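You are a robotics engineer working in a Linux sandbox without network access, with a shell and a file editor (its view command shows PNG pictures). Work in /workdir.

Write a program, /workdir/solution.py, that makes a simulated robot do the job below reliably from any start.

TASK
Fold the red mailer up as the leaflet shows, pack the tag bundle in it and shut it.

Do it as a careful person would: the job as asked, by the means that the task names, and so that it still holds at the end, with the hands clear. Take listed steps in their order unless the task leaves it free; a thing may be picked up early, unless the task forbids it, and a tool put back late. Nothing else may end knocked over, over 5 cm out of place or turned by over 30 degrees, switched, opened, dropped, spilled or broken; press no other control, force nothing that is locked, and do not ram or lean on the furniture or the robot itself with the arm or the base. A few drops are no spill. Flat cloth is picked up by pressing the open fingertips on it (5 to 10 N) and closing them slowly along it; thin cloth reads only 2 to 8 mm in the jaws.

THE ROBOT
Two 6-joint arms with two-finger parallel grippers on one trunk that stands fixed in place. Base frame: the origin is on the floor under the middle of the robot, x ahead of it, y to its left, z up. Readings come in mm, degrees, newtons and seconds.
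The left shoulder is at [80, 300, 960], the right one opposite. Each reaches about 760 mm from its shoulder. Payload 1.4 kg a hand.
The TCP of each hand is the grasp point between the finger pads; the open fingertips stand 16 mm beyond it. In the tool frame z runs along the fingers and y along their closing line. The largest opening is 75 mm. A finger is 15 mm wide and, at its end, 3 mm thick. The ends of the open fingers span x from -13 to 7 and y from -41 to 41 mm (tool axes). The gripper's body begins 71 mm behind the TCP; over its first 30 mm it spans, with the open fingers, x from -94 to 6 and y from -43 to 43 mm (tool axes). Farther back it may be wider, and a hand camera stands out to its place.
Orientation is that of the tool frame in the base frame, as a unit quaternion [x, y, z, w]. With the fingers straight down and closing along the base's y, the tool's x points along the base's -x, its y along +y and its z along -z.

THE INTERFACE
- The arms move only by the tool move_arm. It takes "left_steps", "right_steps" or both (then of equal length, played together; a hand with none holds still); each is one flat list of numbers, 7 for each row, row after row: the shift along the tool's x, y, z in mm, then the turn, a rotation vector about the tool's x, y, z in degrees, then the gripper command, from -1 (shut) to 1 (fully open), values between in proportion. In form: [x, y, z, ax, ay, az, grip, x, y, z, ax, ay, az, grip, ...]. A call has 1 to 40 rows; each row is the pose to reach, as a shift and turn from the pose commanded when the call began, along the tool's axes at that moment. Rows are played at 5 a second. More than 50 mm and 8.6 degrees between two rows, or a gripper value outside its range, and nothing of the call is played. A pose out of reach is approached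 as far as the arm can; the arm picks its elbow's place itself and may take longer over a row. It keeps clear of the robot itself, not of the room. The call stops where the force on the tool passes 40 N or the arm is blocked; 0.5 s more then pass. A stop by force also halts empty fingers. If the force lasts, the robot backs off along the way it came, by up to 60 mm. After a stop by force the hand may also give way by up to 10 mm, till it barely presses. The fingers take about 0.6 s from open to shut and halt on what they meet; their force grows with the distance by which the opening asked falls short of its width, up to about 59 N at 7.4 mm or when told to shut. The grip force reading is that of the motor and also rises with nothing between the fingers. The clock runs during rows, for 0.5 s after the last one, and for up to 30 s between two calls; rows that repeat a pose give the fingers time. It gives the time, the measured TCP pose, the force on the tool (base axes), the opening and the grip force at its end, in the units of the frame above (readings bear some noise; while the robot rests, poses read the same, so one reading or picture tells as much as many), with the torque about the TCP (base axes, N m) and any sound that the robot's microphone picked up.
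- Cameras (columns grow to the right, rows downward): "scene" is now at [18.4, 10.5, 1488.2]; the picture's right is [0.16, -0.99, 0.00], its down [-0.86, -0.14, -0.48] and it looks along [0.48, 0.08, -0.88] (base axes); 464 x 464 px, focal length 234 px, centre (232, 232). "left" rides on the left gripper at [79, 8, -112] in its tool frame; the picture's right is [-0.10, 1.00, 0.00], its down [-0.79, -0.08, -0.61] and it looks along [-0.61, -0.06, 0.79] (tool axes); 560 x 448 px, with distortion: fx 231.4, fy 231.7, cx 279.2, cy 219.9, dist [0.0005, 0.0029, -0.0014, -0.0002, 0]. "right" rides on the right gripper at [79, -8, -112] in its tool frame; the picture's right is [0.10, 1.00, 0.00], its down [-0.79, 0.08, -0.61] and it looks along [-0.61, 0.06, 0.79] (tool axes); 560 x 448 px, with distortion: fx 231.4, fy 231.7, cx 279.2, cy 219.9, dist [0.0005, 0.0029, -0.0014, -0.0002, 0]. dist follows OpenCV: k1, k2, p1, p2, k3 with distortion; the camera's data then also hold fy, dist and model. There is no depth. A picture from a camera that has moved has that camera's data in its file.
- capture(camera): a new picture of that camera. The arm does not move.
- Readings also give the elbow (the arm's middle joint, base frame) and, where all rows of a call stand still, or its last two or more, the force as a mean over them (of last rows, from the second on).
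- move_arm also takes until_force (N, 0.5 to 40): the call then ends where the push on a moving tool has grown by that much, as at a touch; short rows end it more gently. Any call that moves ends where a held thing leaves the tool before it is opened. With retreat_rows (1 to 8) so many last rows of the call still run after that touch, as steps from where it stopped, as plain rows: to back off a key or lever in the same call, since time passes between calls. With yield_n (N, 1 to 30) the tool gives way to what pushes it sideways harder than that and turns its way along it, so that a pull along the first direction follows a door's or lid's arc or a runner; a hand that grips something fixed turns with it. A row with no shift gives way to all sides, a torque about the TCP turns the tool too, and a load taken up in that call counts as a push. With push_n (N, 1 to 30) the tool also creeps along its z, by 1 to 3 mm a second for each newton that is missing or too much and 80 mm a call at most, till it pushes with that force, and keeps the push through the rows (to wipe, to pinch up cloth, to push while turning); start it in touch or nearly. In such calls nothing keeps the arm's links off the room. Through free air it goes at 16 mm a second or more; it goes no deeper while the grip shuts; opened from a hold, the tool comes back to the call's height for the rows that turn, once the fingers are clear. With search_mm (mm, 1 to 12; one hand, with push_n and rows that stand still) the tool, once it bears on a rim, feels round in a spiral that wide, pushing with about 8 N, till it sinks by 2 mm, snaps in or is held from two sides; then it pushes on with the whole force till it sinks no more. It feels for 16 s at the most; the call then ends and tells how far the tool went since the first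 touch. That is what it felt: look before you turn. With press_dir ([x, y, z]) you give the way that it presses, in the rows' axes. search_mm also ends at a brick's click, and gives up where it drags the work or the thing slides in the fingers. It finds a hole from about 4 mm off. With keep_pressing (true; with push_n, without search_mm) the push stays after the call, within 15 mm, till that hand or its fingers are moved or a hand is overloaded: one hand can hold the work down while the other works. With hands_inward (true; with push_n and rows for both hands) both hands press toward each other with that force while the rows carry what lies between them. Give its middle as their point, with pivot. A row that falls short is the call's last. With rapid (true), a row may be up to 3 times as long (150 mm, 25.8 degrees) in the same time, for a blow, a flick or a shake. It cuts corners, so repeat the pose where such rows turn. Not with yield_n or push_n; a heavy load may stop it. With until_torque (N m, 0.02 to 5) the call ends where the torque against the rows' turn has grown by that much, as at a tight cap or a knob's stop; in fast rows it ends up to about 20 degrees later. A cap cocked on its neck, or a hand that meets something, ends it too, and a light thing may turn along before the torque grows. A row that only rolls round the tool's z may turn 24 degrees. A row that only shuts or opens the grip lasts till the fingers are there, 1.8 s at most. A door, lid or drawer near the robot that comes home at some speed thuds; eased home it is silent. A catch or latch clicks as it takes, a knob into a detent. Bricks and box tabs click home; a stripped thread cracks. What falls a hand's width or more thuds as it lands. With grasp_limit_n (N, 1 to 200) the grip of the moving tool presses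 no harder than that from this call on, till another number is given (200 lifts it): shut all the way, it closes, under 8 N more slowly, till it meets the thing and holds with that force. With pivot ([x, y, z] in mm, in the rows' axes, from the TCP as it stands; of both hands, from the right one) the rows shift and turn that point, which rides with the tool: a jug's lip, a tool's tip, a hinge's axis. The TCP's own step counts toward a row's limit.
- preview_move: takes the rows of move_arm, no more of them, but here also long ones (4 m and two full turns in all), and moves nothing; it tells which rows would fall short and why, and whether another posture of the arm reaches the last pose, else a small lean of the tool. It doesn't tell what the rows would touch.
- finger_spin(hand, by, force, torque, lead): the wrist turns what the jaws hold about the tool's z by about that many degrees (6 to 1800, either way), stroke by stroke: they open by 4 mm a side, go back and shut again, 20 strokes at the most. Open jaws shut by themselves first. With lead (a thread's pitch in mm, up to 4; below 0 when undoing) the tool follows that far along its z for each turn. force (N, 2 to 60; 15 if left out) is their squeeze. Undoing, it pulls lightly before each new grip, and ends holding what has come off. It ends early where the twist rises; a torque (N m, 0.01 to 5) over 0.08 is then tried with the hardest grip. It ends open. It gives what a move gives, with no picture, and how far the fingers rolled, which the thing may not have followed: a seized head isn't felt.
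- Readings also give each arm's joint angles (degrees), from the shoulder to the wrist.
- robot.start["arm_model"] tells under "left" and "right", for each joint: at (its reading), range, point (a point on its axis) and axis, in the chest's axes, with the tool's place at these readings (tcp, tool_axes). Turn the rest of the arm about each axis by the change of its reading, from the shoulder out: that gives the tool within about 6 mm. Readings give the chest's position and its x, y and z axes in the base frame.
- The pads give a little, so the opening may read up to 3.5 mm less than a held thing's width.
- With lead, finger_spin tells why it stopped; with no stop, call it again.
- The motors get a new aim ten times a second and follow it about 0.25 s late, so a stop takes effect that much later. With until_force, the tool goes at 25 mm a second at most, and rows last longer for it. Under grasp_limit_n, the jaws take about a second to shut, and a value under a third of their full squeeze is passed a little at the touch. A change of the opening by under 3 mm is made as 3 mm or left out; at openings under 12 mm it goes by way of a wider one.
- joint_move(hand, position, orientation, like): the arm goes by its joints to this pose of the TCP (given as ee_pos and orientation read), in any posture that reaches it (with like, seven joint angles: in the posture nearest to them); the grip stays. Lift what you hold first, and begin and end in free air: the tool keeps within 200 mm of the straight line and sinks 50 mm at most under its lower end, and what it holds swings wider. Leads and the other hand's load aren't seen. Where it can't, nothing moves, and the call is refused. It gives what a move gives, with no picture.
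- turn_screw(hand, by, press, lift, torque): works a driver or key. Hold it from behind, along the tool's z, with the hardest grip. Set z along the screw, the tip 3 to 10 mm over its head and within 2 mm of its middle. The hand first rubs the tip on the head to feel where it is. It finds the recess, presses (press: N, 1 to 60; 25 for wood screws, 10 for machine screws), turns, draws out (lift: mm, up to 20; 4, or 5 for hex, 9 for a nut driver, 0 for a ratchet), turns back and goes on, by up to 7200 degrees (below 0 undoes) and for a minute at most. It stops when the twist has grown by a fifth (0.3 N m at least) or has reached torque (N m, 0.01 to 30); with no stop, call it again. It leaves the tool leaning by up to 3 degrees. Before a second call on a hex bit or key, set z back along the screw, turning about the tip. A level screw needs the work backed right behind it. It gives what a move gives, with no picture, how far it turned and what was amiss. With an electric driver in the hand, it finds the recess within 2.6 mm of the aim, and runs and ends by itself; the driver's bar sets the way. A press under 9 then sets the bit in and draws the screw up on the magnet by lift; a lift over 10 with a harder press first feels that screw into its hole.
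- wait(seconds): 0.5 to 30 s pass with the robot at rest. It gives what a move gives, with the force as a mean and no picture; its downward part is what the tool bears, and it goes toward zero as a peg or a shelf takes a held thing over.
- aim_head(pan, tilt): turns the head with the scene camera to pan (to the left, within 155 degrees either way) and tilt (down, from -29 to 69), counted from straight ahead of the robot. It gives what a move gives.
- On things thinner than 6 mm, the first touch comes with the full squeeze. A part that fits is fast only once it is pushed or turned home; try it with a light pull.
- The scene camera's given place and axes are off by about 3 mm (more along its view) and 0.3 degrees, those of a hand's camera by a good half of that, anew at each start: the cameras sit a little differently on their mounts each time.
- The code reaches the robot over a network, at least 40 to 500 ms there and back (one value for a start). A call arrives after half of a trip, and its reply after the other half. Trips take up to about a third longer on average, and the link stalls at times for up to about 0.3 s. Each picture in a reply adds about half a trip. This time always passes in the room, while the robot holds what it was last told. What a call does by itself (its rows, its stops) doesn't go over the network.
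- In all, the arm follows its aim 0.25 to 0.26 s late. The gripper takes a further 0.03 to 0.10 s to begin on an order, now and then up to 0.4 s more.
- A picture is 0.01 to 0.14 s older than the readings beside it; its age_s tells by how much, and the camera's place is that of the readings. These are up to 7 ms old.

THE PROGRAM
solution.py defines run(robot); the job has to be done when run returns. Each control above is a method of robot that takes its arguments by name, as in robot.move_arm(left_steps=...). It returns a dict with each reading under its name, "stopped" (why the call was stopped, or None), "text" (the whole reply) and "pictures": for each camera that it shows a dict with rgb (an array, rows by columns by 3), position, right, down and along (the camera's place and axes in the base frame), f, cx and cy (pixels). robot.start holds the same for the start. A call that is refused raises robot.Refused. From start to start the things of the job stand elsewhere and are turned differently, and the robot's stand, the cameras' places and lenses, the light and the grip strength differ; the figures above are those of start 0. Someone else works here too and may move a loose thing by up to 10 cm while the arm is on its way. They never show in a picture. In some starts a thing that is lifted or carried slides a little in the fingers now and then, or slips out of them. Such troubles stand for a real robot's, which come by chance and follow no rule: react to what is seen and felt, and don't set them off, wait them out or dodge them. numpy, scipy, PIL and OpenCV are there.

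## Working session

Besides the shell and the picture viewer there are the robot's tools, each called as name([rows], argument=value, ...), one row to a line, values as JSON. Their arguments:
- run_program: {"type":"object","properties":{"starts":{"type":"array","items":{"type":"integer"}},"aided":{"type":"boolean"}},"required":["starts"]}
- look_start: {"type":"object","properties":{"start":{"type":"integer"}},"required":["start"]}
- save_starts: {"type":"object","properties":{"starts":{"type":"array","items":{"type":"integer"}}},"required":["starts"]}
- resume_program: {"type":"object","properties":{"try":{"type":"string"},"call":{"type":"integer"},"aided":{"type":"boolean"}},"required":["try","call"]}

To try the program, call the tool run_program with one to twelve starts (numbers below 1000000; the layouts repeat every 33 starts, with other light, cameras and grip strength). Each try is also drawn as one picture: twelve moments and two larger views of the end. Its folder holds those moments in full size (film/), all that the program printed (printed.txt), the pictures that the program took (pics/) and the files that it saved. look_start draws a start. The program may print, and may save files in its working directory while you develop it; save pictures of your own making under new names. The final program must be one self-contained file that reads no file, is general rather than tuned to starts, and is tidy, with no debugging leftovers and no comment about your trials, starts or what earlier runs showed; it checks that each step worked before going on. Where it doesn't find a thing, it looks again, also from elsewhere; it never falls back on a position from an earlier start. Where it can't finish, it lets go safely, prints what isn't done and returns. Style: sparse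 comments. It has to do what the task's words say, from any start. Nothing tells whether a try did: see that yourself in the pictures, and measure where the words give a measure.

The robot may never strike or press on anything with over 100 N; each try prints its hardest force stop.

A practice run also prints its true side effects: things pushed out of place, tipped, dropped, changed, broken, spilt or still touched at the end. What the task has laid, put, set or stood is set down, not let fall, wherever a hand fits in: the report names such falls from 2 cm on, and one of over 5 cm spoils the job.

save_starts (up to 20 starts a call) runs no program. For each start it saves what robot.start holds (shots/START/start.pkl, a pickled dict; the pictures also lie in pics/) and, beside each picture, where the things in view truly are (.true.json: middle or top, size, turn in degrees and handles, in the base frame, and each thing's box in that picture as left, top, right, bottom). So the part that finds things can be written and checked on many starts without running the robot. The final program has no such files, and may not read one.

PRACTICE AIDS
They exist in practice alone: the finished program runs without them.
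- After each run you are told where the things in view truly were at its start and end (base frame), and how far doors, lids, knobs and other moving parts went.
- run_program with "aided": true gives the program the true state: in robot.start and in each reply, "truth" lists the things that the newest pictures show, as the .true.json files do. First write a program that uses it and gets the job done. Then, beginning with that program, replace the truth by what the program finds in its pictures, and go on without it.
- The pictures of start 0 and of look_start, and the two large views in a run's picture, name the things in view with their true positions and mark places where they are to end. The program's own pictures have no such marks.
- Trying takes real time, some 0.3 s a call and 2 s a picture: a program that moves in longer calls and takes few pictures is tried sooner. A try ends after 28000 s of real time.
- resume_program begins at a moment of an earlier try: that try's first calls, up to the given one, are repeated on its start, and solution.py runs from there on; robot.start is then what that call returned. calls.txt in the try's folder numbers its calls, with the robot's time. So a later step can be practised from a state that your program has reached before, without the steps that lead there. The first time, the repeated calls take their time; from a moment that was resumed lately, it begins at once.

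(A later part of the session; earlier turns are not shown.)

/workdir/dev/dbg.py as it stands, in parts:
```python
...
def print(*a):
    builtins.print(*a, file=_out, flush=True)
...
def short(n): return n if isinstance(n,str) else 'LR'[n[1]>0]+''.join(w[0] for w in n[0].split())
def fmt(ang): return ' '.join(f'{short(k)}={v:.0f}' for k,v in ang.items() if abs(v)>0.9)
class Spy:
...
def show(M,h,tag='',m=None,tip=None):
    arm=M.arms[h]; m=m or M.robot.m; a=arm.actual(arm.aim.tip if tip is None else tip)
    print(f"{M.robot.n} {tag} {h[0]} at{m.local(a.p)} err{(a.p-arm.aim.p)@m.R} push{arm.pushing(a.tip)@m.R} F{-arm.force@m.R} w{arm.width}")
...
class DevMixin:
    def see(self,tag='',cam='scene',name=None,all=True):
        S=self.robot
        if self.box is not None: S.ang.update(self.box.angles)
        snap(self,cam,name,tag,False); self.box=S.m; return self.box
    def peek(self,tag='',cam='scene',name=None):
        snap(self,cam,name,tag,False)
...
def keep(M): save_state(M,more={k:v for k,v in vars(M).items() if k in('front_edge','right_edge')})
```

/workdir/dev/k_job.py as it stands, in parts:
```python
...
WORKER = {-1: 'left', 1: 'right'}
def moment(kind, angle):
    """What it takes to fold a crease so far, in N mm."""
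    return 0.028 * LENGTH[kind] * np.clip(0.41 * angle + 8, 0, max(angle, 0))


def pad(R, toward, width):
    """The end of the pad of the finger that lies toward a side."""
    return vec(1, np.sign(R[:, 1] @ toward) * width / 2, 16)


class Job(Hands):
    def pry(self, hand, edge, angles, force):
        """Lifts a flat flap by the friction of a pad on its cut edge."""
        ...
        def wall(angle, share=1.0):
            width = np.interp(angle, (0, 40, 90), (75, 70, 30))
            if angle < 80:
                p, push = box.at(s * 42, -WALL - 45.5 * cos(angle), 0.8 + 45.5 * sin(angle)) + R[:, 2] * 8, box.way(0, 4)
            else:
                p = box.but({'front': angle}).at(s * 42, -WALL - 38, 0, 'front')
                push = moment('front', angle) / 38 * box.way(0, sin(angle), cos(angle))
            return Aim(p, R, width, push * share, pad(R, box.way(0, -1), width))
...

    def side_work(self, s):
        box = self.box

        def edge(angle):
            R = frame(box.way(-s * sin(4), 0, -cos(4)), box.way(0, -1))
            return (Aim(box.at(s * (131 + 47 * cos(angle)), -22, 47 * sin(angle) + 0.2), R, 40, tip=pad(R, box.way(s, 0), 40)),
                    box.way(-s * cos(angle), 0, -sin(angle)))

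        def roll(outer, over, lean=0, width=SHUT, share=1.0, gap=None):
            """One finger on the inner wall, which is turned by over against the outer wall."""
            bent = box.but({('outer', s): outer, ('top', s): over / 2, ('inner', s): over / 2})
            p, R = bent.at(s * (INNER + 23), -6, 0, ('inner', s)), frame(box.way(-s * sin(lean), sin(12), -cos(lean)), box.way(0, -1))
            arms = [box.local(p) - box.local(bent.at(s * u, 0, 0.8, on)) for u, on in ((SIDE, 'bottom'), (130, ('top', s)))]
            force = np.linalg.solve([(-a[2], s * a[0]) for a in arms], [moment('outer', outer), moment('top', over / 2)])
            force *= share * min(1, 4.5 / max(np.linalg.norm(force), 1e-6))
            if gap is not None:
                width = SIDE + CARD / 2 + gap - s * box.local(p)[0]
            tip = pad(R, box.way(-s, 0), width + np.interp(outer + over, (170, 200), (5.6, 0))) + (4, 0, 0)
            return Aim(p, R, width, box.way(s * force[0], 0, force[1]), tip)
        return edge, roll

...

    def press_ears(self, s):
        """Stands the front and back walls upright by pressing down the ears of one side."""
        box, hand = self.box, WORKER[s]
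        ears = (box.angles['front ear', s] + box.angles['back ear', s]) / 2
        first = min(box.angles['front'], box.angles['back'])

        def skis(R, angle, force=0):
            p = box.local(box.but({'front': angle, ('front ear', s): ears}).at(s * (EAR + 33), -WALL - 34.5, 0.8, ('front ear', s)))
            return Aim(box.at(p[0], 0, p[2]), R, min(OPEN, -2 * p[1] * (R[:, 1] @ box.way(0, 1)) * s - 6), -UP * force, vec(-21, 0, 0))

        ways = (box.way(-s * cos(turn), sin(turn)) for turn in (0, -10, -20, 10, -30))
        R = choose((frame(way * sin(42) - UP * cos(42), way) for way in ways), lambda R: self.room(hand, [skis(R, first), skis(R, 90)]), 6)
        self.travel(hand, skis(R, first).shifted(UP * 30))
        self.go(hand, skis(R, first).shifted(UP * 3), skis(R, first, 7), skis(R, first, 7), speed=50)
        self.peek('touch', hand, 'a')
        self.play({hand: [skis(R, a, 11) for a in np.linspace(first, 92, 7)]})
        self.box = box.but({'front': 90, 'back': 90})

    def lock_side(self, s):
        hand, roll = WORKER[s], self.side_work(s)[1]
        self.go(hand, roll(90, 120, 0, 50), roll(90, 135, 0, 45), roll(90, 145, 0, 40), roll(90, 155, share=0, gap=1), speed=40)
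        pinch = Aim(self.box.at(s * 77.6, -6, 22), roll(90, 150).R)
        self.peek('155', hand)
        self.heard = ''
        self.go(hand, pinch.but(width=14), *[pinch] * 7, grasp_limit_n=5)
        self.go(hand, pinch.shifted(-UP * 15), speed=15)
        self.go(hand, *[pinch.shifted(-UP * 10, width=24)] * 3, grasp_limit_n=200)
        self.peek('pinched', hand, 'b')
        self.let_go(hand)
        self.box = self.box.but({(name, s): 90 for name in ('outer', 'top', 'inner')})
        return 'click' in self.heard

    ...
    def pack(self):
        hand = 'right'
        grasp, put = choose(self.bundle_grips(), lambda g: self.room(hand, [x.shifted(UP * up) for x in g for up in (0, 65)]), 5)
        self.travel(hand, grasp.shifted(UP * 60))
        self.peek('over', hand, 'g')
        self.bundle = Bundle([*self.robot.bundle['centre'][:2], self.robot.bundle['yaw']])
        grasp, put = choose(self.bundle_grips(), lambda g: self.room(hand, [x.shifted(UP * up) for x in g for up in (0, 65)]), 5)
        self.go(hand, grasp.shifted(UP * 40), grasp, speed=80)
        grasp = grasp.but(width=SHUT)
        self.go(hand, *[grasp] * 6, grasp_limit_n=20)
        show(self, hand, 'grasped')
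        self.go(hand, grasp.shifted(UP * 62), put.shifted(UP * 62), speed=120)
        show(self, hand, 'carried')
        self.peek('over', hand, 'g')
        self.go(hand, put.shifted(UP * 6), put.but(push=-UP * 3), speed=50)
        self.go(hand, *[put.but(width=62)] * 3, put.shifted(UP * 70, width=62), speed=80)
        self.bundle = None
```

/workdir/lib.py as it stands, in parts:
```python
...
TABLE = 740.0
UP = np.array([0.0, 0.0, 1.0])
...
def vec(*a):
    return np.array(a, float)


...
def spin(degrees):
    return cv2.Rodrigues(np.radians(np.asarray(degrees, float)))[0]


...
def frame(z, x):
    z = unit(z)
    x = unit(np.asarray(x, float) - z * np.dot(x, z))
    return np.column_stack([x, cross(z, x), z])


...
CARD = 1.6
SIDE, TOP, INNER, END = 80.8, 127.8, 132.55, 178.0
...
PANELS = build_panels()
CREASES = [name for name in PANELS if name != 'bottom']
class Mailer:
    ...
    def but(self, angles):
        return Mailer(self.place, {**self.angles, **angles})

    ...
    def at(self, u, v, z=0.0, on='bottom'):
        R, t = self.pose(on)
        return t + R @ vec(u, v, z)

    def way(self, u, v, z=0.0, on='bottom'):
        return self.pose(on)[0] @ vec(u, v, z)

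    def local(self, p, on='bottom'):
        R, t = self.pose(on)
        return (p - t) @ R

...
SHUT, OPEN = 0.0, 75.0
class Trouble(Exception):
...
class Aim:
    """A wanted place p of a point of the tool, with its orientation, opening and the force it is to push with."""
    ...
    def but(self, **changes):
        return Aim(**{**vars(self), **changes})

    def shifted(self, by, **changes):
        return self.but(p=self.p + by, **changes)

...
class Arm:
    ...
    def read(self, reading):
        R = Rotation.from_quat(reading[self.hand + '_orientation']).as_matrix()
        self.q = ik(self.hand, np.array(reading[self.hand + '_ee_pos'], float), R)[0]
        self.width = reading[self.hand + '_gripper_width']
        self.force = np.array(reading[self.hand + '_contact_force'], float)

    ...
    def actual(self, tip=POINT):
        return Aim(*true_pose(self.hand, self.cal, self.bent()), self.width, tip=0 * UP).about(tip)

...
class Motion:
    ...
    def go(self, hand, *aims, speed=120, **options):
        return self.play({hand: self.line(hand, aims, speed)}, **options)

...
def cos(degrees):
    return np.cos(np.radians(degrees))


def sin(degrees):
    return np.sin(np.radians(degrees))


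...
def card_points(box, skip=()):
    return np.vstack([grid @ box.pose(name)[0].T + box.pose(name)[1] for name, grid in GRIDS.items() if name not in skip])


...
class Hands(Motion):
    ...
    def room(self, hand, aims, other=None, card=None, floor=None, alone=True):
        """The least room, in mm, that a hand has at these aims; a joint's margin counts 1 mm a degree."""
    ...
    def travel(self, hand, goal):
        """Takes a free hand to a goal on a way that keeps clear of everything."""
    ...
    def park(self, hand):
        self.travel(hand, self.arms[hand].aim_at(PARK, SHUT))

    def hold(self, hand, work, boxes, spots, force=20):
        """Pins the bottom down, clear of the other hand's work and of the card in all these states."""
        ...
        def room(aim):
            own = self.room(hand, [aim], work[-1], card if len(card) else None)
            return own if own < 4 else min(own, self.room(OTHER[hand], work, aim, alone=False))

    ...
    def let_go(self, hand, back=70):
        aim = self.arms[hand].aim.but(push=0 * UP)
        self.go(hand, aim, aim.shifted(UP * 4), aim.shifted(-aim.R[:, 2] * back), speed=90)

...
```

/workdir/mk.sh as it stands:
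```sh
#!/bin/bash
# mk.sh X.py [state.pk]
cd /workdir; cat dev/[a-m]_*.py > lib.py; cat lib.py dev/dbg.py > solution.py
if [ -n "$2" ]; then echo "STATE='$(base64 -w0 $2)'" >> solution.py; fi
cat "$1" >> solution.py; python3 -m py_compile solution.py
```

View /workdir/v/a.png

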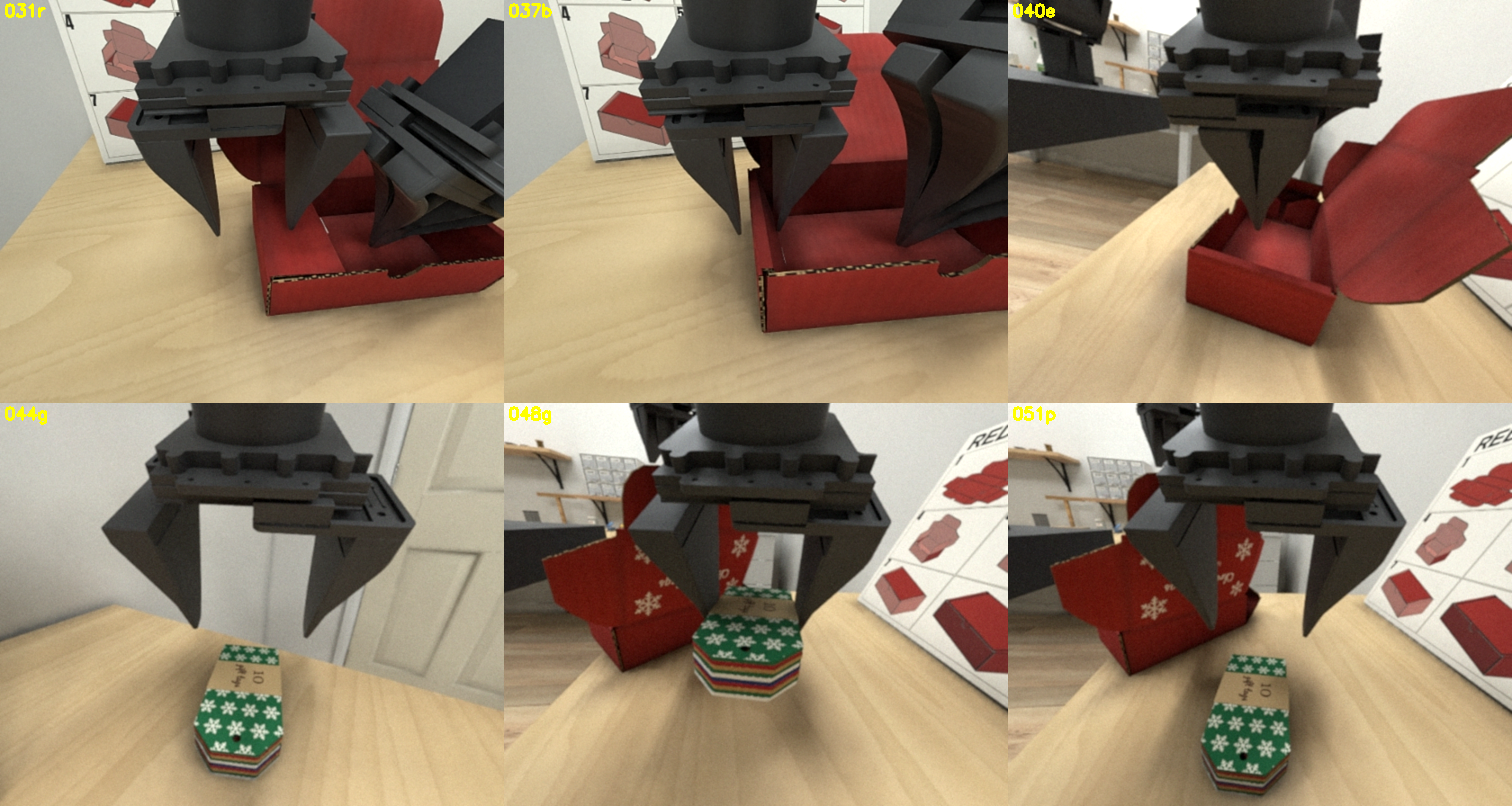

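```bash
cd /workdir; python3 - <<'E'
s=open('dev/k_job.py').read()
a=s.index("    def side_work(self, s):"); b=s.index("    def press_ears")
s=s[:a]+'''    def side_work(self, s, forward=28):
        box = self.box

        def leaning(lean):
            return box.R @ spin([forward, 0, 0]) @ frame((-s * sin(lean), 0, -cos(lean)), (0, -1, 0))

        def edge(angle):
            R = leaning(4)
            return (Aim(box.at(s * (131 + 47 * cos(angle)), -22, 47 * sin(angle) + 0.2), R, 40, tip=pad(R, box.way(s, 0), 40) + (6, 0, 0)),
                    box.way(-s * cos(angle), 0, -sin(angle)))

        def roll(outer, over, lean=0, width=SHUT, share=1.0, gap=None):
            """One finger on the inner wall, which is turned by over against the outer wall."""
            bent = box.but({('outer', s): outer, ('top', s): over / 2, ('inner', s): over / 2})
            p, R = bent.at(s * (INNER + 23), -6, 0, ('inner', s)), leaning(lean)
            arms = [box.local(p) - box.local(bent.at(s * u, 0, 0.8, on)) for u, on in ((SIDE, 'bottom'), (130, ('top', s)))]
            force = np.linalg.solve([(-a[2], s * a[0]) for a in arms], [moment('outer', outer), moment('top', over / 2)])
            force *= share * min(1, 4.5 / max(np.linalg.norm(force), 1e-6))
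            if gap is not None:
                width = SIDE + CARD / 2 + gap - s * box.local(p)[0]
            tip = pad(R, box.way(-s, 0), width + np.interp(outer + over, (170, 200), (5.6, 0))) + (5, 0, 0)
            return Aim(p, R, width, box.way(s * force[0], 0, force[1]), tip)
        return edge, roll

    def hold_for(self, s):
        edge, roll = self.side_work(s)
        work = [edge(0)[0], edge(76)[0], roll(0, 25, 50), roll(50, 54, 35), roll(90, 66, 0, 50), roll(90, 145, 0, 40)]
        print('room', self.room(WORKER[s], work, card=card_points(self.box, [n for n in PANELS if n not in ('lid', 'tuck', ('wing', s))])), self.gaps)
        self.hold(WORKER[-s], work, [self.box.but({('outer', s): 90, ('top', s): 45, ('inner', s): 45})], [(-s * 10, 0), (-s * 25, 0)])

    def lift_side(self, s):
        hand = WORKER[s]
        for _ in range(5):
            self.go(hand, *self.pry(hand, self.side_work(s)[0], np.arange(4, 77, 6), lambda a: 4), speed=60)
            box = self.see()
            if box.at(s * END, 0, 0, ('inner', s))[2] > TABLE + 11:
                break
        else:
            raise Trouble("a side doesn't lift")

    def roll_side(self, s):
        hand, box, roll = WORKER[s], self.box, self.side_work(s)[1]
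        under = roll(0, 25, 50, share=0)
        self.travel(hand, under.shifted(box.way(s * 45, 0, 25)))
        self.go(hand, under.shifted(box.way(s * 30, 0)), under, roll(10, 42, 50, share=0.5), roll(35, 50, 45), roll(50, 54, 35),
                roll(65, 60, 22, 25), roll(78, 68, 10, 45), roll(85, 80, 0, 50), roll(88, 105, 0, 50), speed=45)
        self.box = box.but({('outer', s): 90, ('top', s): 60, ('inner', s): 45, ('front ear', s): 90, ('back ear', s): 90})

'''+s[b:]
s=s.replace("pinch = Aim(self.box.at(s * 77.6, -6, 22), roll(90, 150).R)","pinch = Aim(self.box.at(s * 77.6, 0, 22), roll(90, 150).R)")
s=s.replace("        self.go(hand, grasp.shifted(UP * 62), put.shifted(UP * 62), speed=120)\n",
"        self.go(hand, grasp.shifted(UP * 15), put.shifted(self.box.way(175, -8, 15)), put.shifted(self.box.way(150, -8, 60)), put.shifted(self.box.way(0, -4, 60)), speed=120)\n")
s=s.replace("        self.bundle = None\n","")
open('dev/k_job.py','w').write(s)
E
cat > dev/x1.py <<'E'
def main(M,S):
    M.box=M.box.but({'back':88}); M.see()
    M.hold_for(-1); M.lift_side(-1); M.roll_side(-1); M.peek('raised','left','r'); print(M.lock_side(-1)); M.let_go('right'); M.see('','right','e'); M.park('left'); M.see(); keep(M)
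    M.pack(); M.peek('packed','right','p'); print(S.bundle); M.park('right'); M.see(); keep(M)
E
./mk.sh dev/x1.py runs/047_start11/state5.pk
```

```text
(no output)
```

resume_program(try="047_start11", call=191, aided=true)

```text
start 11: the program ran to its end; ended at 441 s after 34 calls; force stops 0; side effects: none; picture: runs/048_start11/film.png
truly, at the start (base frame, mm): red mailer middle [410.0, -9.0, 741.0], turned -77.0 degrees; tag bundle middle [531.0, -178.0, 751.0], turned 91.0 degrees; red mailer inside top [414.0, -8.0, 742.0], turned -77.0 degrees; red mailer left front ear middle [323.0, 72.0, 741.0], turned to -0.0 degrees (shut 90.0, open 0.0); red mailer left wall top middle [382.0, 118.0, 741.0], turned to -0.0 degrees (shut 90.0, open 0.0); red mailer left outer wall middle [388.0, 93.0, 741.0], turned to -0.0 degrees (shut 90.0, open 0.0); red mailer left inner wall middle [376.0, 143.0, 741.0], turned to 0.0 degrees (shut 90.0, open 0.0); red mailer front wall middle [343.0, -24.0, 741.0], turned to 0.0 degrees (shut 90.0, open 0.0); red mailer left back ear middle [455.0, 101.0, 741.0], turned to 0.0 degrees (shut 90.0, open 0.0); red mailer back wall middle [478.0, 6.0, 741.0], turned to -0.0 degrees (shut 90.0, open 0.0); red mailer left lid wing middle [527.0, 109.0, 741.0], turned to 0.0 degrees (shut 90.0, open 0.0); red mailer right front ear middle [365.0, -119.0, 741.0], turned to -0.0 degrees (shut 90.0, open 0.0); red mailer lid middle [545.0, 21.0, 741.0], turned to -0.0 degrees (shut 90.0, open 0.0); red mailer right outer wall middle [433.0, -111.0, 741.0], turned to -0.0 degrees (shut 90.0, open 0.0); red mailer right back ear middle [498.0, -90.0, 741.0], turned to 0.0 degrees (shut 90.0, open 0.0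); red mailer right wall top middle [439.0, -136.0, 741.0], turned to -0.0 degrees (shut 90.0, open 0.0)
truly, at the end (base frame, mm): red mailer middle [413.0, 102.0, 741.0], turned -89.0 degrees; tag bundle middle [412.0, 101.0, 753.0], turned -90.0 degrees; red mailer inside top [417.0, 102.0, 742.0], turned -89.0 degrees; red mailer left wall top middle [412.0, 213.0, 779.0], turned to 57.8 degrees (shut 90.0, open 0.0); red mailer left inner wall middle [412.0, 195.0, 796.0], turned to 32.2 degrees (shut 90.0, open 0.0); red mailer left front ear middle [384.0, 182.0, 764.0], turned to 85.2 degrees (shut 90.0, open 0.0); red mailer left lid wing middle [476.0, 193.0, 832.0], turned to 0.1 degrees (shut 90.0, open 0.0); red mailer left outer wall middle [412.0, 198.0, 759.0], turned to 49.8 degrees (shut 90.0, open 0.0); red mailer left back ear middle [440.0, 183.0, 764.0], turned to 84.2 degrees (shut 90.0, open 0.0)
truly, parts that move: red mailer left front ear turns from 90 (shut) to 0 (open) degrees: -0 at the start, -0 to 90 on the way, 85.2 at the end; red mailer left wall top turns from 90 (shut) to 0 (open) degrees: -0 at the start, -0 to 103.3 on the way, 57.8 at the end; red mailer left outer wall turns from 90 (shut) to 0 (open) degrees: -0 at the start, -0 to 90.5 on the way, 49.8 at the end; red mailer left inner wall turns from 90 (shut) to 0 (open) degrees: 0 at the start, 0 to 60.3 on the way, 32.2 at the end; red mailer front wall turns from 90 (shut) to 0 (open) degrees: 0 at the start, 0 to 89.2 on the way, 87.3 at the end; red mailer left back ear turns from 90 (shut) to 0 (open) degrees: 0 at the start, 0 to 90 on the way, 84.2 at the end; red mailer back wall turns from 90 (shut) to 0 (open) degrees: -0 at the start, -0 to 87.8 on the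 way, 87.1 at the end; red mailer left lid wing turns from 90 (shut) to 0 (open) degrees: 0 at the start, 0 to 0.1 on the way, 0.1 at the end
```

```bash
cd /workdir; ./o; python3 sheet.py last '0*' -c 3 -s 0.8
```

```text
runs/048_start11
      [411.9 102.3 -89.9]  Rt=87 Rfe=89 Ri=92 Ro=89 Rbe=89 Lfe=85 Lbe=84 Lo=1 front=89 lid=-16 Lt=2
room 17.107078873735986 [ 32.9  32.1  68.5  68.5  64.  134.7  17.1  26.8 149. ]
      [411.7 102.1 -89.7]  Ri=92 Ro=89 front=89 Rfe=89 Rbe=89 back=88 Rt=87 Li=4 Lfe=85 Lbe=84 lid=-16 Lt=20
     raised [411.7 102.3 -89.7]  Lt=86 Li=14 Lo=90 Lfe=90 Ri=92 Ro=89 front=89 Lbe=90 Rfe=89 back=88 Rt=87 lid=-16
     155 [411.7 102.3 -89.7]  Lt=103 Li=52 Lo=90 Lfe=90 Lbe=90 Ri=92 Ro=89 front=89 Rfe=89 back=88 Rt=87 lid=-16
     pinched [411.9 102.2 -89.9]  Li=60 Lo=89 Lfe=89 Lt=100 Lbe=89 Ri=92 Ro=89 front=89 Rfe=89 back=88 Rt=87 lid=-16
False
      [412.  102.3 -89.9]  Rt=87 Li=32 Ri=92 Ro=89 Lfe=86 Lt=58 Lo=51 front=89 Lbe=85 lid=-16 back=88
      [411.9 102.3 -89.9]  Rt=87 Ri=92 Ro=89 front=89 lid=-16 back=88 tuck=1 Lfe=86 Li=32 Lbe=85 Lo=51
STATE 23
     over [413.2 100.3 -88.9]  Rt=87 Ri=92 lid=-16 tuck=1 back=88 front=89 Lt=58 Lbe=85 Li=32 Lfe=86 Lo=51
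27 grasped r at[286.2 140.    4. ] err[ 1.3 -0.5 -1. ] push[ 0.8 -1.3 -0.6] F[ 0.4 -2.9 -0.3] w54.4
28 carried r at[-4.7 -4.1 65.9] err[ 1.5 -0.9 -0.7] push[ 0.5  0.  -0.9] F[-6.6  6.6  0.4] w54.4
     over [413.2 100.3 -88.9]  lid=-16 front=89 back=88 Rt=87 Li=32 Ri=92 Lfe=86 Ro=89 Lbe=85 Rfe=89 Rbe=89 tuck=1
     packed [413.  102.4 -89.3]  lid=-17 front=87 back=87 Rt=87 Li=32 Ri=92 Ro=89 tuck=1 Rfe=89 Rbe=89 Lfe=85 Lbe=84
{'name': 'tag bundle', 'centre': [412.0, 101.0, 753.0], 'size': [105.0, 55.0, 22.0], 'yaw': -90.0, 'tilt': 0, 'foot_top_z': [742.0, 764.0]}
      [413.1 102.3 -89.3]  Lt=58 Li=32 Lfe=85 Lo=50 Lbe=84
STATE 34
```

View /workdir/v/a.png

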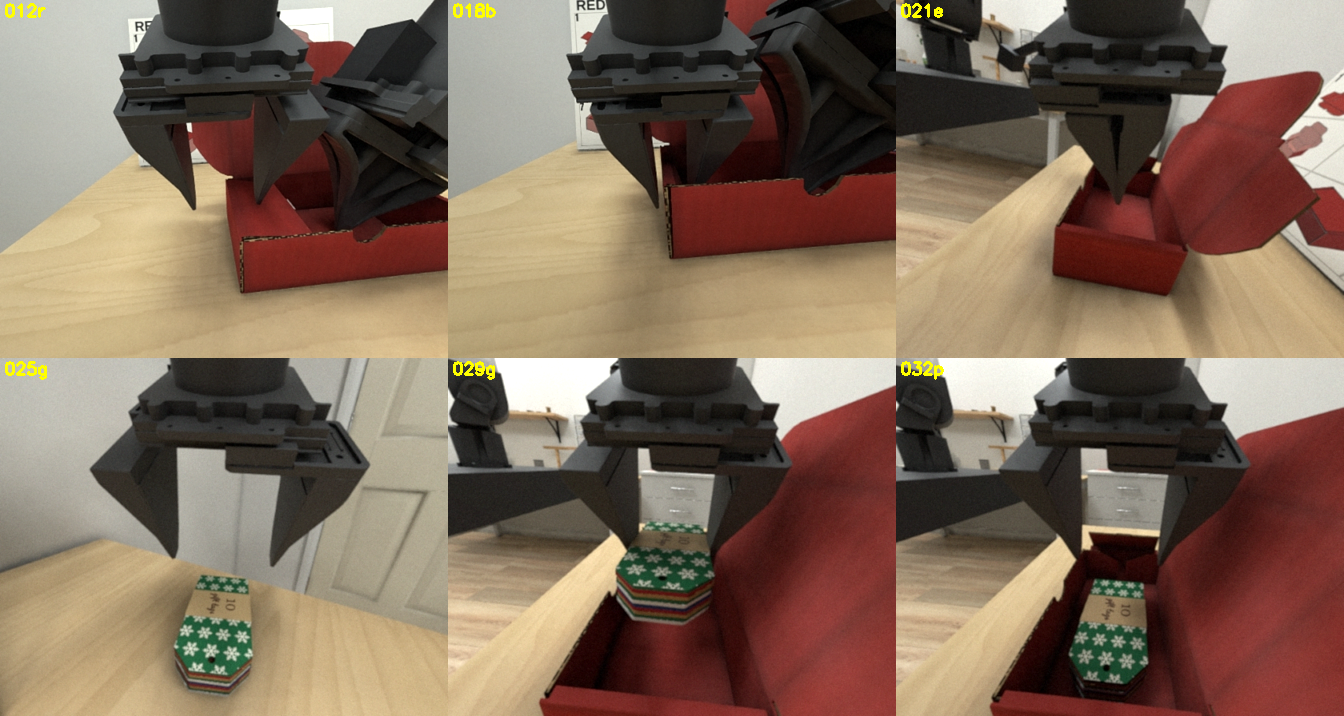

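```bash
cd /workdir; python3 - <<'E'
s=open('dev/k_job.py').read()
s=s.replace("""        self.go(hand, pinch.but(width=14), *[pinch] * 7, grasp_limit_n=5)
        self.go(hand, pinch.shifted(-UP * 15), speed=15)
""","""        self.go(hand, pinch.but(width=14), *[pinch] * 4, grasp_limit_n=25)
        show(self, hand, 'firm'); self.peek('firm', hand)
        self.go(hand, pinch, pinch, pinch.shifted(-UP * 15), speed=15, grasp_limit_n=5)
        show(self, hand, 'slid')
""")
open('dev/k_job.py','w').write(s)
E
./mk.sh dev/x1.py runs/047_start11/state5.pk
```

```text
(no output)
```

resume_program(try="047_start11", call=191, aided=true)

```text
start 11: the program ran to its end; ended at 450 s after 40 calls; force stops 0; side effects: none; picture: runs/049_start11/film.png
truly, at the start (base frame, mm): red mailer middle [410.0, -9.0, 741.0], turned -77.0 degrees; tag bundle middle [531.0, -178.0, 751.0], turned 91.0 degrees; red mailer inside top [414.0, -8.0, 742.0], turned -77.0 degrees; red mailer left front ear middle [323.0, 72.0, 741.0], turned to -0.0 degrees (shut 90.0, open 0.0); red mailer left wall top middle [382.0, 118.0, 741.0], turned to -0.0 degrees (shut 90.0, open 0.0); red mailer left outer wall middle [388.0, 93.0, 741.0], turned to -0.0 degrees (shut 90.0, open 0.0); red mailer left inner wall middle [376.0, 143.0, 741.0], turned to 0.0 degrees (shut 90.0, open 0.0); red mailer front wall middle [343.0, -24.0, 741.0], turned to 0.0 degrees (shut 90.0, open 0.0); red mailer left back ear middle [455.0, 101.0, 741.0], turned to 0.0 degrees (shut 90.0, open 0.0); red mailer back wall middle [478.0, 6.0, 741.0], turned to -0.0 degrees (shut 90.0, open 0.0); red mailer left lid wing middle [527.0, 109.0, 741.0], turned to 0.0 degrees (shut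 90.0, open 0.0); red mailer right front ear middle [365.0, -119.0, 741.0], turned to -0.0 degrees (shut 90.0, open 0.0); red mailer lid middle [545.0, 21.0, 741.0], turned to -0.0 degrees (shut 90.0, open 0.0); red mailer right outer wall middle [433.0, -111.0, 741.0], turned to -0.0 degrees (shut 90.0, open 0.0); red mailer right back ear middle [498.0, -90.0, 741.0], turned to 0.0 degrees (shut 90.0, open 0.0); red mailer right wall top middle [439.0, -136.0, 741.0], turned to -0.0 degrees (shut 90.0, open 0.0)
truly, at the end (base frame, mm): red mailer middle [413.0, 103.0, 741.0], turned -89.0 degrees; tag bundle middle [412.0, 102.0, 753.0], turned -89.0 degrees; red mailer inside top [417.0, 103.0, 742.0], turned -89.0 degrees; red mailer left wall top middle [411.0, 213.0, 779.0], turned to 57.8 degrees (shut 90.0, open 0.0); red mailer left inner wall middle [412.0, 195.0, 796.0], turned to 32.8 degrees (shut 90.0, open 0.0); red mailer left lid wing middle [476.0, 194.0, 832.0], turned to 0.1 degrees (shut 90.0, open 0.0); red mailer left front ear middle [384.0, 183.0, 764.0], turned to 85.2 degrees (shut 90.0, open 0.0); red mailer left outer wall middle [411.0, 199.0, 759.0], turned to 49.9 degrees (shut 90.0, open 0.0); red mailer left back ear middle [440.0, 184.0, 764.0], turned to 84.2 degrees (shut 90.0, open 0.0)
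truly, parts that move: red mailer left front ear turns from 90 (shut) to 0 (open) degrees: -0 at the start, -0 to 90 on the way, 85.2 at the end; red mailer left wall top turns from 90 (shut) to 0 (open) degrees: -0 at the start, -0 to 103.1 on the way, 57.8 at the end; red mailer left outer wall turns from 90 (shut) to 0 (open) degrees: -0 at the start, -0 to 90.5 on the way, 49.9 at the end; red mailer left inner wall turns from 90 (shut) to 0 (open) degrees: 0 at the start, 0 to 61.6 on the way, 32.8 at the end; red mailer front wall turns from 90 (shut) to 0 (open) degrees: 0 at the start, 0 to 89 on the way, 87.6 at the end; red mailer left back ear turns from 90 (shut) to 0 (open) degrees: 0 at the start, 0 to 90 on the way, 84.2 at the end; red mailer back wall turns from 90 (shut) to 0 (open) degrees: -0 at the start, -0 to 87.8 on the way, 87.1 at the end; red mailer left lid wing turns from 90 (shut) to 0 (open) degrees: 0 at the start, 0 to 0.1 on the way, 0.1 at the end
```

```bash
cd /workdir; ./o
```

```text
runs/049_start11
      [411.6 102.3 -89.8]  Rt=87 Rfe=89 Ri=92 Ro=89 Rbe=89 Lfe=85 Lbe=84 Lo=1 front=89
room 17.107078873735873 [ 32.9  32.1  68.4  68.4  63.5 134.3  17.1  22.3 149.7]
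      [411.7 102.2 -89.7]  Ri=92 Ro=89 front=89 Rfe=89 back=88 Rbe=89 Rt=87 Li=2 Lt=4 Lfe=85 Lbe=84 lid=-16
      [411.7 102.3 -89.7]  Ri=92 Ro=89 front=89 Rfe=89 back=88 Rbe=89 Rt=87 Li=5 Lt=20 Lfe=85 Lbe=84 lid=-16
     raised [411.7 102.3 -89.7]  Lt=87 Li=15 Lo=90 Lfe=90 Ri=92 Ro=89 Lbe=90 front=89 Rfe=89 back=88 Rt=87 lid=-16
     155 [411.7 102.3 -89.7]  Lt=103 Li=53 Lo=90 Lfe=90 Lbe=90 Ri=92 Ro=89 front=89 Rfe=89 back=88 Rt=87 lid=-16
20 firm l at[-76.4  -2.1  29.1] err[ 1.2 -1.8  7.1] push[  2.7  13.2 -31.4] F[  2.3   8.  -29.1] w12.2
     firm [411.9 102.3 -89.9]  Lt=99 Li=62 Lo=90 Lfe=90 Lbe=90 Ri=92 Ro=89 front=89 Rfe=89 back=88 Rt=87 lid=-16
22 slid l at[-72.7   5.9  14.1] err[4.9 6.4 7.1] push[  1.1   6.6 -19.2] F[  1.    4.8 -15.5] w18.4
     pinched [412.  102.2 -89.9]  Li=60 Lo=89 Lfe=89 Lt=100 Lbe=89 Ri=92 Ro=89 front=89 Rfe=89 back=88 Rt=87 lid=-16
False
      [412.  102.5 -89.9]  Rt=87 Li=33 Ri=92 Ro=89 Lfe=86 Lt=58 Lo=51 front=89 Lbe=85 lid=-16 back=88
      [412.  102.5 -89.9]  Rt=87 Ri=92 Ro=89 front=89 lid=-16 back=88 tuck=1 Lfe=86 Li=33 Lbe=85 Lo=51
STATE 29
     over [412.1 102.5 -89.9]  Rt=87 Ri=92 lid=-16 tuck=1 back=88 front=89 Lt=58 Li=33 Lbe=85 Lfe=86 Lo=51
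33 grasped r at[285.  146.3   6. ] err[ 0.4 -0.3  1. ] push[ 1.2 -0.6 -2.6] F[ 2.3 -7.7 -1.5] w54.4
34 carried r at[-0.7 -4.  66.3] err[ 3.3 -2.  -0.3] push[-0.3  0.2 -2.6] F[-6.5  7.2  0.2] w54.4
     over [412.  102.5 -89.9]  lid=-16 front=89 back=88 Rt=87 Ri=92 Li=33 Ro=89 Rbe=89 Lfe=86 Lbe=85 tuck=1
     packed [413.  103.2 -89.1]  lid=-17 back=87 front=88 Rt=87 Li=33 Ri=92 Ro=89 tuck=1 Lfe=85 Lbe=84 Rbe=89 Rfe=89
{'name': 'tag bundle', 'centre': [412.0, 102.0, 753.0], 'size': [105.0, 55.0, 22.0], 'yaw': -89.0, 'tilt': 0, 'foot_top_z': [742.0, 764.0]}
      [413.1 103.1 -89. ]  Lt=58 Li=33 Lfe=85 Lo=50 Lbe=84
STATE 40
```

```bash
cd /workdir; python3 - <<'E'
s=open('dev/k_job.py').read()
s=s.replace("roll(90, 145, 0, 40), roll(90, 155, share=0, gap=1), speed=40)","roll(90, 145, 0, 40), roll(90, 150, share=0, gap=1), speed=40)")
s=s.replace("pinch = Aim(self.box.at(s * 77.6, 0, 22), roll(90, 150).R)","pinch = Aim(self.box.at(s * 77.6, -6, 30), roll(90, 150).R, tip=vec(6, 0, 16))")
s=s.replace("grasp_limit_n=25)","grasp_limit_n=15)")
open('dev/k_job.py','w').write(s)
E
./mk.sh dev/x1.py runs/047_start11/state5.pk
```

```text
(no output)
```

resume_program(try="047_start11", call=191, aided=true)

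```text
start 11: the program ran to its end; ended at 440 s after 35 calls; force stops 0; side effects: none; picture: runs/050_start11/film.png
truly, at the start (base frame, mm): red mailer middle [410.0, -9.0, 741.0], turned -77.0 degrees; tag bundle middle [531.0, -178.0, 751.0], turned 91.0 degrees; red mailer inside top [414.0, -8.0, 742.0], turned -77.0 degrees; red mailer left front ear middle [323.0, 72.0, 741.0], turned to -0.0 degrees (shut 90.0, open 0.0); red mailer left wall top middle [382.0, 118.0, 741.0], turned to -0.0 degrees (shut 90.0, open 0.0); red mailer left outer wall middle [388.0, 93.0, 741.0], turned to -0.0 degrees (shut 90.0, open 0.0); red mailer left inner wall middle [376.0, 143.0, 741.0], turned to 0.0 degrees (shut 90.0, open 0.0); red mailer front wall middle [343.0, -24.0, 741.0], turned to 0.0 degrees (shut 90.0, open 0.0); red mailer left back ear middle [455.0, 101.0, 741.0], turned to 0.0 degrees (shut 90.0, open 0.0); red mailer back wall middle [478.0, 6.0, 741.0], turned to -0.0 degrees (shut 90.0, open 0.0); red mailer left lid wing middle [527.0, 109.0, 741.0], turned to 0.0 degrees (shut 90.0, open 0.0); red mailer right front ear middle [365.0, -119.0, 741.0], turned to -0.0 degrees (shut 90.0, open 0.0); red mailer lid middle [545.0, 21.0, 741.0], turned to -0.0 degrees (shut 90.0, open 0.0); red mailer right outer wall middle [433.0, -111.0, 741.0], turned to -0.0 degrees (shut 90.0, open 0.0); red mailer right back ear middle [498.0, -90.0, 741.0], turned to 0.0 degrees (shut 90.0, open 0.0); red mailer right wall top middle [439.0, -136.0, 741.0], turned to -0.0 degrees (shut 90.0, open 0.0)
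truly, at the end (base frame, mm): red mailer middle [412.0, 103.0, 741.0], turned -90.0 degrees; tag bundle middle [410.0, 101.0, 753.0], turned -89.0 degrees; red mailer inside top [416.0, 103.0, 742.0], turned -90.0 degrees; red mailer left wall top middle [411.0, 214.0, 779.0], turned to 57.6 degrees (shut 90.0, open 0.0); red mailer left inner wall middle [411.0, 196.0, 797.0], turned to 31.2 degrees (shut 90.0, open 0.0); red mailer left front ear middle [384.0, 183.0, 764.0], turned to 85.2 degrees (shut 90.0, open 0.0); red mailer left lid wing middle [475.0, 193.0, 832.0], turned to 0.1 degrees (shut 90.0, open 0.0); red mailer left outer wall middle [411.0, 200.0, 759.0], turned to 49.9 degrees (shut 90.0, open 0.0); red mailer left back ear middle [439.0, 184.0, 764.0], turned to 84.2 degrees (shut 90.0, open 0.0)
truly, parts that move: red mailer left front ear turns from 90 (shut) to 0 (open) degrees: -0 at the start, -0 to 90.2 on the way, 85.2 at the end; red mailer left wall top turns from 90 (shut) to 0 (open) degrees: -0 at the start, -0 to 103.5 on the way, 57.6 at the end; red mailer left outer wall turns from 90 (shut) to 0 (open) degrees: -0 at the start, -0 to 90.5 on the way, 49.9 at the end; red mailer left inner wall turns from 90 (shut) to 0 (open) degrees: 0 at the start, 0 to 59.5 on the way, 31.2 at the end; red mailer front wall turns from 90 (shut) to 0 (open) degrees: 0 at the start, 0 to 89 on the way, 87.4 at the end; red mailer left back ear turns from 90 (shut) to 0 (open) degrees: 0 at the start, 0 to 90 on the way, 84.2 at the end; red mailer back wall turns from 90 (shut) to 0 (open) degrees: -0 at the start, -0 to 87.8 on the way, 87.1 at the end; red mailer left lid wing turns from 90 (shut) to 0 (open) degrees: 0 at the start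, 0 to 0.1 on the way, 0.1 at the end
```

```bash
cd /workdir; ./o | cut -c1-150
```

```text
runs/050_start11
      [411.6 102.3 -89.8]  Rt=87 Rfe=89 Ri=92 Ro=89 Rbe=89 Lfe=85 Lbe=84 Lo=1 front=89
room 17.107078873735873 [ 32.9  32.1  68.4  68.4  63.5 134.3  17.1  22.3 149.7]
      [411.7 102.3 -89.7]  Ri=92 Ro=89 front=89 Rfe=89 Rbe=89 Rt=87 back=88 Li=4 Lt=20 Lfe=85 Lbe=84 lid=-16
     raised [411.7 102.3 -89.7]  Lt=87 Li=13 Lo=90 Lfe=90 Ri=92 Ro=89 Lbe=90 front=89 Rfe=89 Rt=87 back=88 lid=-16
     155 [411.7 102.3 -89.7]  Lt=104 Li=42 Lo=90 Lfe=90 Lbe=90 Ri=92 Ro=89 front=89 Rfe=89 Rt=87 back=88 lid=-16
15 firm l at[-76.3  -5.2  30.7] err[1.3 0.7 0.7] push[ 0.   0.2 -0.9] F[-0.3 -1.  -2.4] w11.9
     firm [411.7 102.3 -89.7]  Lt=101 Li=60 Lo=90 Lfe=90 Lbe=90 Ri=92 Ro=89 front=89 Rfe=89 Rt=87 back=88 lid=-16
17 slid l at[-75.4  -1.6  22.1] err[2.2 4.4 7.1] push[  1.7   8.1 -22.7] F[ -0.5   4.8 -15.6] w14.8
     pinched [411.7 102.3 -89.7]  Lt=100 Li=55 Lo=89 Lfe=89 Lbe=89 Ri=92 Ro=89 front=89 Rfe=89 Rt=87 back=88 lid=-16
False
      [411.7 102.3 -89.7]  Rt=87 Ri=92 Ro=89 Li=31 Lfe=86 Lt=58 front=89 Lo=51 lid=-16 back=88 Lbe=85 tuck=1
      [411.7 102.3 -89.7]  Rt=87 Ri=92 Ro=89 front=89 lid=-16 back=88 tuck=1 Lfe=86 Li=31 Lbe=85 Lo=51 Lt=58
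STATE 24
     over [411.8 102.3 -89.7]  Rt=87 Ri=92 lid=-16 tuck=1 back=88 front=89 Lt=58 Lbe=85 Li=31 Lfe=86 Lo=51
28 grasped r at[286.  145.6   4.4] err[ 1.1 -0.2 -0.6] push[ 0.5 -0.8 -0.4] F[ 1.8 -6.7 -0.1] w54.4
29 carried r at[-2.4 -2.8 66.3] err[ 1.6 -0.7 -0.3] push[ 0.   0.  -1.1] F[-4.7  6.9  0.5] w54.4
     over [411.8 102.4 -89.8]  lid=-16 front=89 back=88 Rt=87 Li=31 Ri=92 Ro=89 Lfe=86 Rfe=89 Rbe=89 Lbe=85 tuck=1
     packed [411.8 103.5 -89.8]  lid=-17 back=87 front=87 Rt=87 Li=31 Ri=92 tuck=1 Ro=89 Rfe=89 Lfe=85 Lbe=84
{'name': 'tag bundle', 'centre': [410.0, 101.0, 753.0], 'size': [105.0, 55.0, 22.0], 'yaw': -89.0, 'tilt': 0, 'foot_top_z': [742.0, 764.0]}
      [411.7 103.4 -89.6]  Lt=58 Li=31 Lfe=85 Lo=50 Lbe=84
STATE 35
```

```bash
cd /workdir; python3 - <<'E'
s=open('dev/k_job.py').read()
s=s.replace("roll(78, 68, 10, 45), roll(85, 80, 0, 50), roll(88, 105, 0, 50), speed=45)","roll(80, 66, 10, 45), roll(91, 70, 0, 50), roll(84, 90, 0, 50), roll(76, 105, 0, 50), speed=45)")
s=s.replace("""self.go(hand, roll(90, 120, 0, 50), roll(90, 135, 0, 45), roll(90, 145, 0, 40), roll(90, 150, share=0, gap=1), speed=40)""",
"""for a in (roll(78, 120, 0, 50), roll(82, 135, 0, 45), roll(86, 145, 0, 40), roll(90, 150, share=0, gap=1)):
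            self.go(hand, a, speed=40); show(self, hand); self.peek('', hand)""")
open('dev/k_job.py','w').write(s)
s=open('dev/dbg.py').read()
s=s.replace("def fmt(ang): return ' '.join(f'{short(k)}={v:.0f}' for k,v in ang.items() if abs(v)>0.9)","ONLY=[]\ndef fmt(ang): return ' '.join(f'{short(k)}={ang[k]:.0f}' for k in CREASES if k in ang and abs(ang[k])>0.9 and (not ONLY or short(k) in ONLY))")
open('dev/dbg.py','w').write(s)
E
sed -i "s/^def main(M,S):/def main(M,S):\n    ONLY[:]='Lo Lt Li Lfe Lbe'.split()/" dev/x1.py
./mk.sh dev/x1.py runs/047_start11/state5.pk
```

```text
(no output)
```

resume_program(try="047_start11", call=191, aided=true)

```text
start 11: the program ran to its end; ended at 443 s after 42 calls; force stops 0; side effects: none; picture: runs/051_start11/film.png
truly, at the start (base frame, mm): red mailer middle [410.0, -9.0, 741.0], turned -77.0 degrees; tag bundle middle [531.0, -178.0, 751.0], turned 91.0 degrees; red mailer inside top [414.0, -8.0, 742.0], turned -77.0 degrees; red mailer left front ear middle [323.0, 72.0, 741.0], turned to -0.0 degrees (shut 90.0, open 0.0); red mailer left wall top middle [382.0, 118.0, 741.0], turned to -0.0 degrees (shut 90.0, open 0.0); red mailer left outer wall middle [388.0, 93.0, 741.0], turned to -0.0 degrees (shut 90.0, open 0.0); red mailer left inner wall middle [376.0, 143.0, 741.0], turned to 0.0 degrees (shut 90.0, open 0.0); red mailer front wall middle [343.0, -24.0, 741.0], turned to 0.0 degrees (shut 90.0, open 0.0); red mailer left back ear middle [455.0, 101.0, 741.0], turned to 0.0 degrees (shut 90.0, open 0.0); red mailer back wall middle [478.0, 6.0, 741.0], turned to -0.0 degrees (shut 90.0, open 0.0); red mailer left lid wing middle [527.0, 109.0, 741.0], turned to 0.0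 degrees (shut 90.0, open 0.0); red mailer right front ear middle [365.0, -119.0, 741.0], turned to -0.0 degrees (shut 90.0, open 0.0); red mailer lid middle [545.0, 21.0, 741.0], turned to -0.0 degrees (shut 90.0, open 0.0); red mailer right outer wall middle [433.0, -111.0, 741.0], turned to -0.0 degrees (shut 90.0, open 0.0); red mailer right back ear middle [498.0, -90.0, 741.0], turned to 0.0 degrees (shut 90.0, open 0.0); red mailer right wall top middle [439.0, -136.0, 741.0], turned to -0.0 degrees (shut 90.0, open 0.0)
truly, at the end (base frame, mm): red mailer middle [413.0, 103.0, 741.0], turned -90.0 degrees; tag bundle middle [411.0, 101.0, 753.0], turned -90.0 degrees; red mailer inside top [417.0, 103.0, 742.0], turned -90.0 degrees; red mailer left wall top middle [412.0, 213.0, 780.0], turned to 58.1 degrees (shut 90.0, open 0.0); red mailer left inner wall middle [412.0, 195.0, 796.0], turned to 31.6 degrees (shut 90.0, open 0.0); red mailer left front ear middle [385.0, 183.0, 764.0], turned to 85.2 degrees (shut 90.0, open 0.0); red mailer left lid wing middle [476.0, 193.0, 832.0], turned to 0.1 degrees (shut 90.0, open 0.0); red mailer left outer wall middle [412.0, 199.0, 759.0], turned to 50.3 degrees (shut 90.0, open 0.0); red mailer left back ear middle [440.0, 184.0, 764.0], turned to 84.2 degrees (shut 90.0, open 0.0)
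truly, parts that move: red mailer left front ear turns from 90 (shut) to 0 (open) degrees: -0 at the start, -0 to 90 on the way, 85.2 at the end; red mailer left wall top turns from 90 (shut) to 0 (open) degrees: -0 at the start, -0 to 103.8 on the way, 58.1 at the end; red mailer left outer wall turns from 90 (shut) to 0 (open) degrees: -0 at the start, -0 to 90.5 on the way, 50.3 at the end; red mailer left inner wall turns from 90 (shut) to 0 (open) degrees: 0 at the start, 0 to 61.4 on the way, 31.6 at the end; red mailer front wall turns from 90 (shut) to 0 (open) degrees: 0 at the start, 0 to 89 on the way, 87.3 at the end; red mailer left back ear turns from 90 (shut) to 0 (open) degrees: 0 at the start, 0 to 90 on the way, 84.2 at the end; red mailer back wall turns from 90 (shut) to 0 (open) degrees: -0 at the start, -0 to 87.8 on the way, 87 at the end; red mailer left lid wing turns from 90 (shut) to 0 (open) degrees: 0 at the start, 0 to 0.1 on the way, 0.1 at the end
```

```bash
cd /workdir; ./o | cut -c1-150
```

```text
runs/051_start11
      [411.6 102.3 -89.8]  Lo=1 Lfe=85 Lbe=84
room 17.107078873735873 [ 32.9  32.1  68.4  68.4  63.5 134.3  17.1  22.3 149.7]
      [411.7 102.3 -89.7]  Lt=19 Li=4 Lfe=85 Lbe=84
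     raised [411.7 102.2 -89.7]  Lo=88 Lt=72 Li=15 Lfe=89 Lbe=89
13  l at[-62.2  -6.6  44.9] err[ 2.7 -0.7  1.3] push[ 1.2  2.2 -7.4] F[ 0.4  2.  -1.7] w48.2
      [411.7 102.2 -89.7]  Lo=88 Lt=96 Li=14 Lfe=89 Lbe=89
15  l at[-60.9  -6.9  37.5] err[ 3.6 -1.   1. ] push[ 0.4  1.5 -8. ] F[-0.5  0.7 -4.5] w45.4
      [411.7 102.2 -89.7]  Lo=90 Lt=102 Li=25 Lfe=89 Lbe=89
17  l at[-60.6  -8.3  32.2] err[ 4.  -2.4  0.1] push[-0.5  1.3 -6.4] F[-0.3  1.6 -3.8] w39.6
      [411.7 102.2 -89.7]  Lo=90 Lt=102 Li=38 Lfe=89 Lbe=89
19  l at[-62.6  -5.2  31.1] err[1.4 0.7 1.6] push[ 0.2  1.7 -4.9] F[-0.8 -2.5 -1.3] w19.8
      [411.7 102.3 -89.7]  Lo=90 Lt=104 Li=43 Lfe=90 Lbe=90
     155 [411.7 102.3 -89.7]  Lo=90 Lt=103 Li=44 Lfe=90 Lbe=90
22 firm l at[-76.2  -4.9  30.5] err[1.4 1.  0.5] push[-0.8  0.1 -0. ] F[-1.5  0.1 -0.5] w11.5
     firm [411.7 102.2 -89.7]  Lo=90 Lt=99 Li=61 Lfe=90 Lbe=90
24 slid l at[-74.7  -2.   21.6] err[2.9 4.  6.6] push[  1.6   7.6 -21. ] F[  0.4   5.2 -15.8] w14.8
     pinched [411.7 102.3 -89.7]  Lo=89 Lt=100 Li=55 Lfe=89 Lbe=89
False
      [411.7 102.3 -89.7]  Lo=51 Lt=58 Li=32 Lfe=86 Lbe=85
      [411.7 102.3 -89.7]  Lo=51 Lt=58 Li=32 Lfe=86 Lbe=85
STATE 31
     over [411.8 102.3 -89.7]  Lo=51 Lt=58 Li=32 Lfe=86 Lbe=85
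35 grasped r at[286.3 145.6   4.6] err[ 1.4 -0.3 -0.4] push[ 0.3 -0.2  0.2] F[ 2.4 -6.   0.1] w54.4
36 carried r at[-3.6 -5.2 67.1] err[ 0.4 -3.1  0.5] push[-0.2  0.1 -2.3] F[-7.   5.9  1.1] w54.4
     over [411.8 102.4 -89.8]  Li=32 Lfe=86 Lbe=85
     packed [412.7 103.  -89.6]  Li=32 Lfe=85 Lbe=84
{'name': 'tag bundle', 'centre': [411.0, 101.0, 753.0], 'size': [105.0, 55.0, 22.0], 'yaw': -90.0, 'tilt': 0, 'foot_top_z': [742.0, 764.0]}
      [412.8 103.  -89.6]  Lo=50 Lt=58 Li=32 Lfe=85 Lbe=84
STATE 42
```

```bash
cd /workdir; python3 - <<'E'
s=open('dev/k_job.py').read()
s=s.replace("def roll(outer, over, lean=0, width=SHUT, share=1.0, gap=None):","def roll(outer, over, lean=0, width=SHUT, share=1.0, gap=None, reach=23):")
s=s.replace("bent.at(s * (INNER + 23), -6, 0, ('inner', s))","bent.at(s * (INNER + reach), -6, 0, ('inner', s))")
a=s.index("        self.go(hand, under.shifted(box.way(s * 30, 0))"); b=s.index("    def press_ears")
s=s[:a]+'''        far = roll(90, 72, 0, 56, reach=32)
        self.go(hand, under.shifted(box.way(s * 30, 0)), under, roll(10, 42, 50, share=0.5), roll(35, 50, 45), roll(50, 54, 35),
                roll(65, 60, 22, 25), roll(80, 66, 10, 45), far.but(push=far.push + box.way(-s * 3.5, 0)), speed=45)
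        reach = np.clip(s * box.but({('outer', s): 90, ('top', s): 60, ('inner', s): 12}).local(self.arms[hand].actual(far.tip).p, ('inner', s))[0] - INNER, 22, 36)
        print('reach', reach); show(self, hand); self.peek('', hand)
        for outer, over in ((80, 90), (77, 108), (81, 124), (86, 138)):
            self.go(hand, roll(outer, over, 0, 56, reach=reach), speed=40); show(self, hand); self.peek('', hand)
        self.go(hand, roll(90, 150, share=0, gap=2, reach=reach), speed=40); show(self, hand); self.peek('', hand)
        self.box = box.but({('outer', s): 90, ('top', s): 75, ('inner', s): 75, ('front ear', s): 90, ('back ear', s): 90})

'''+s[b:]
a=s.index("        hand, roll = WORKER[s], self.side_work(s)[1]\n        for a in"); b=s.index("        self.heard = ''")
s=s[:a]+'''        hand = WORKER[s]
        last = self.arms[hand].aim
        pinch = Aim(self.box.at(s * 77.6, -6, last.p[2] - TABLE + 2), last.R, tip=vec(6, 0, 16))
'''+s[b:]
s=s.replace("pinch.shifted(-UP * 15), speed=15","pinch.shifted(-UP * 14), speed=15")
open('dev/k_job.py','w').write(s)
E
sed -i "s/ M.peek('raised','left','r');//" dev/x1.py
./mk.sh dev/x1.py runs/047_start11/state5.pk
```

```text
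(no output)
```

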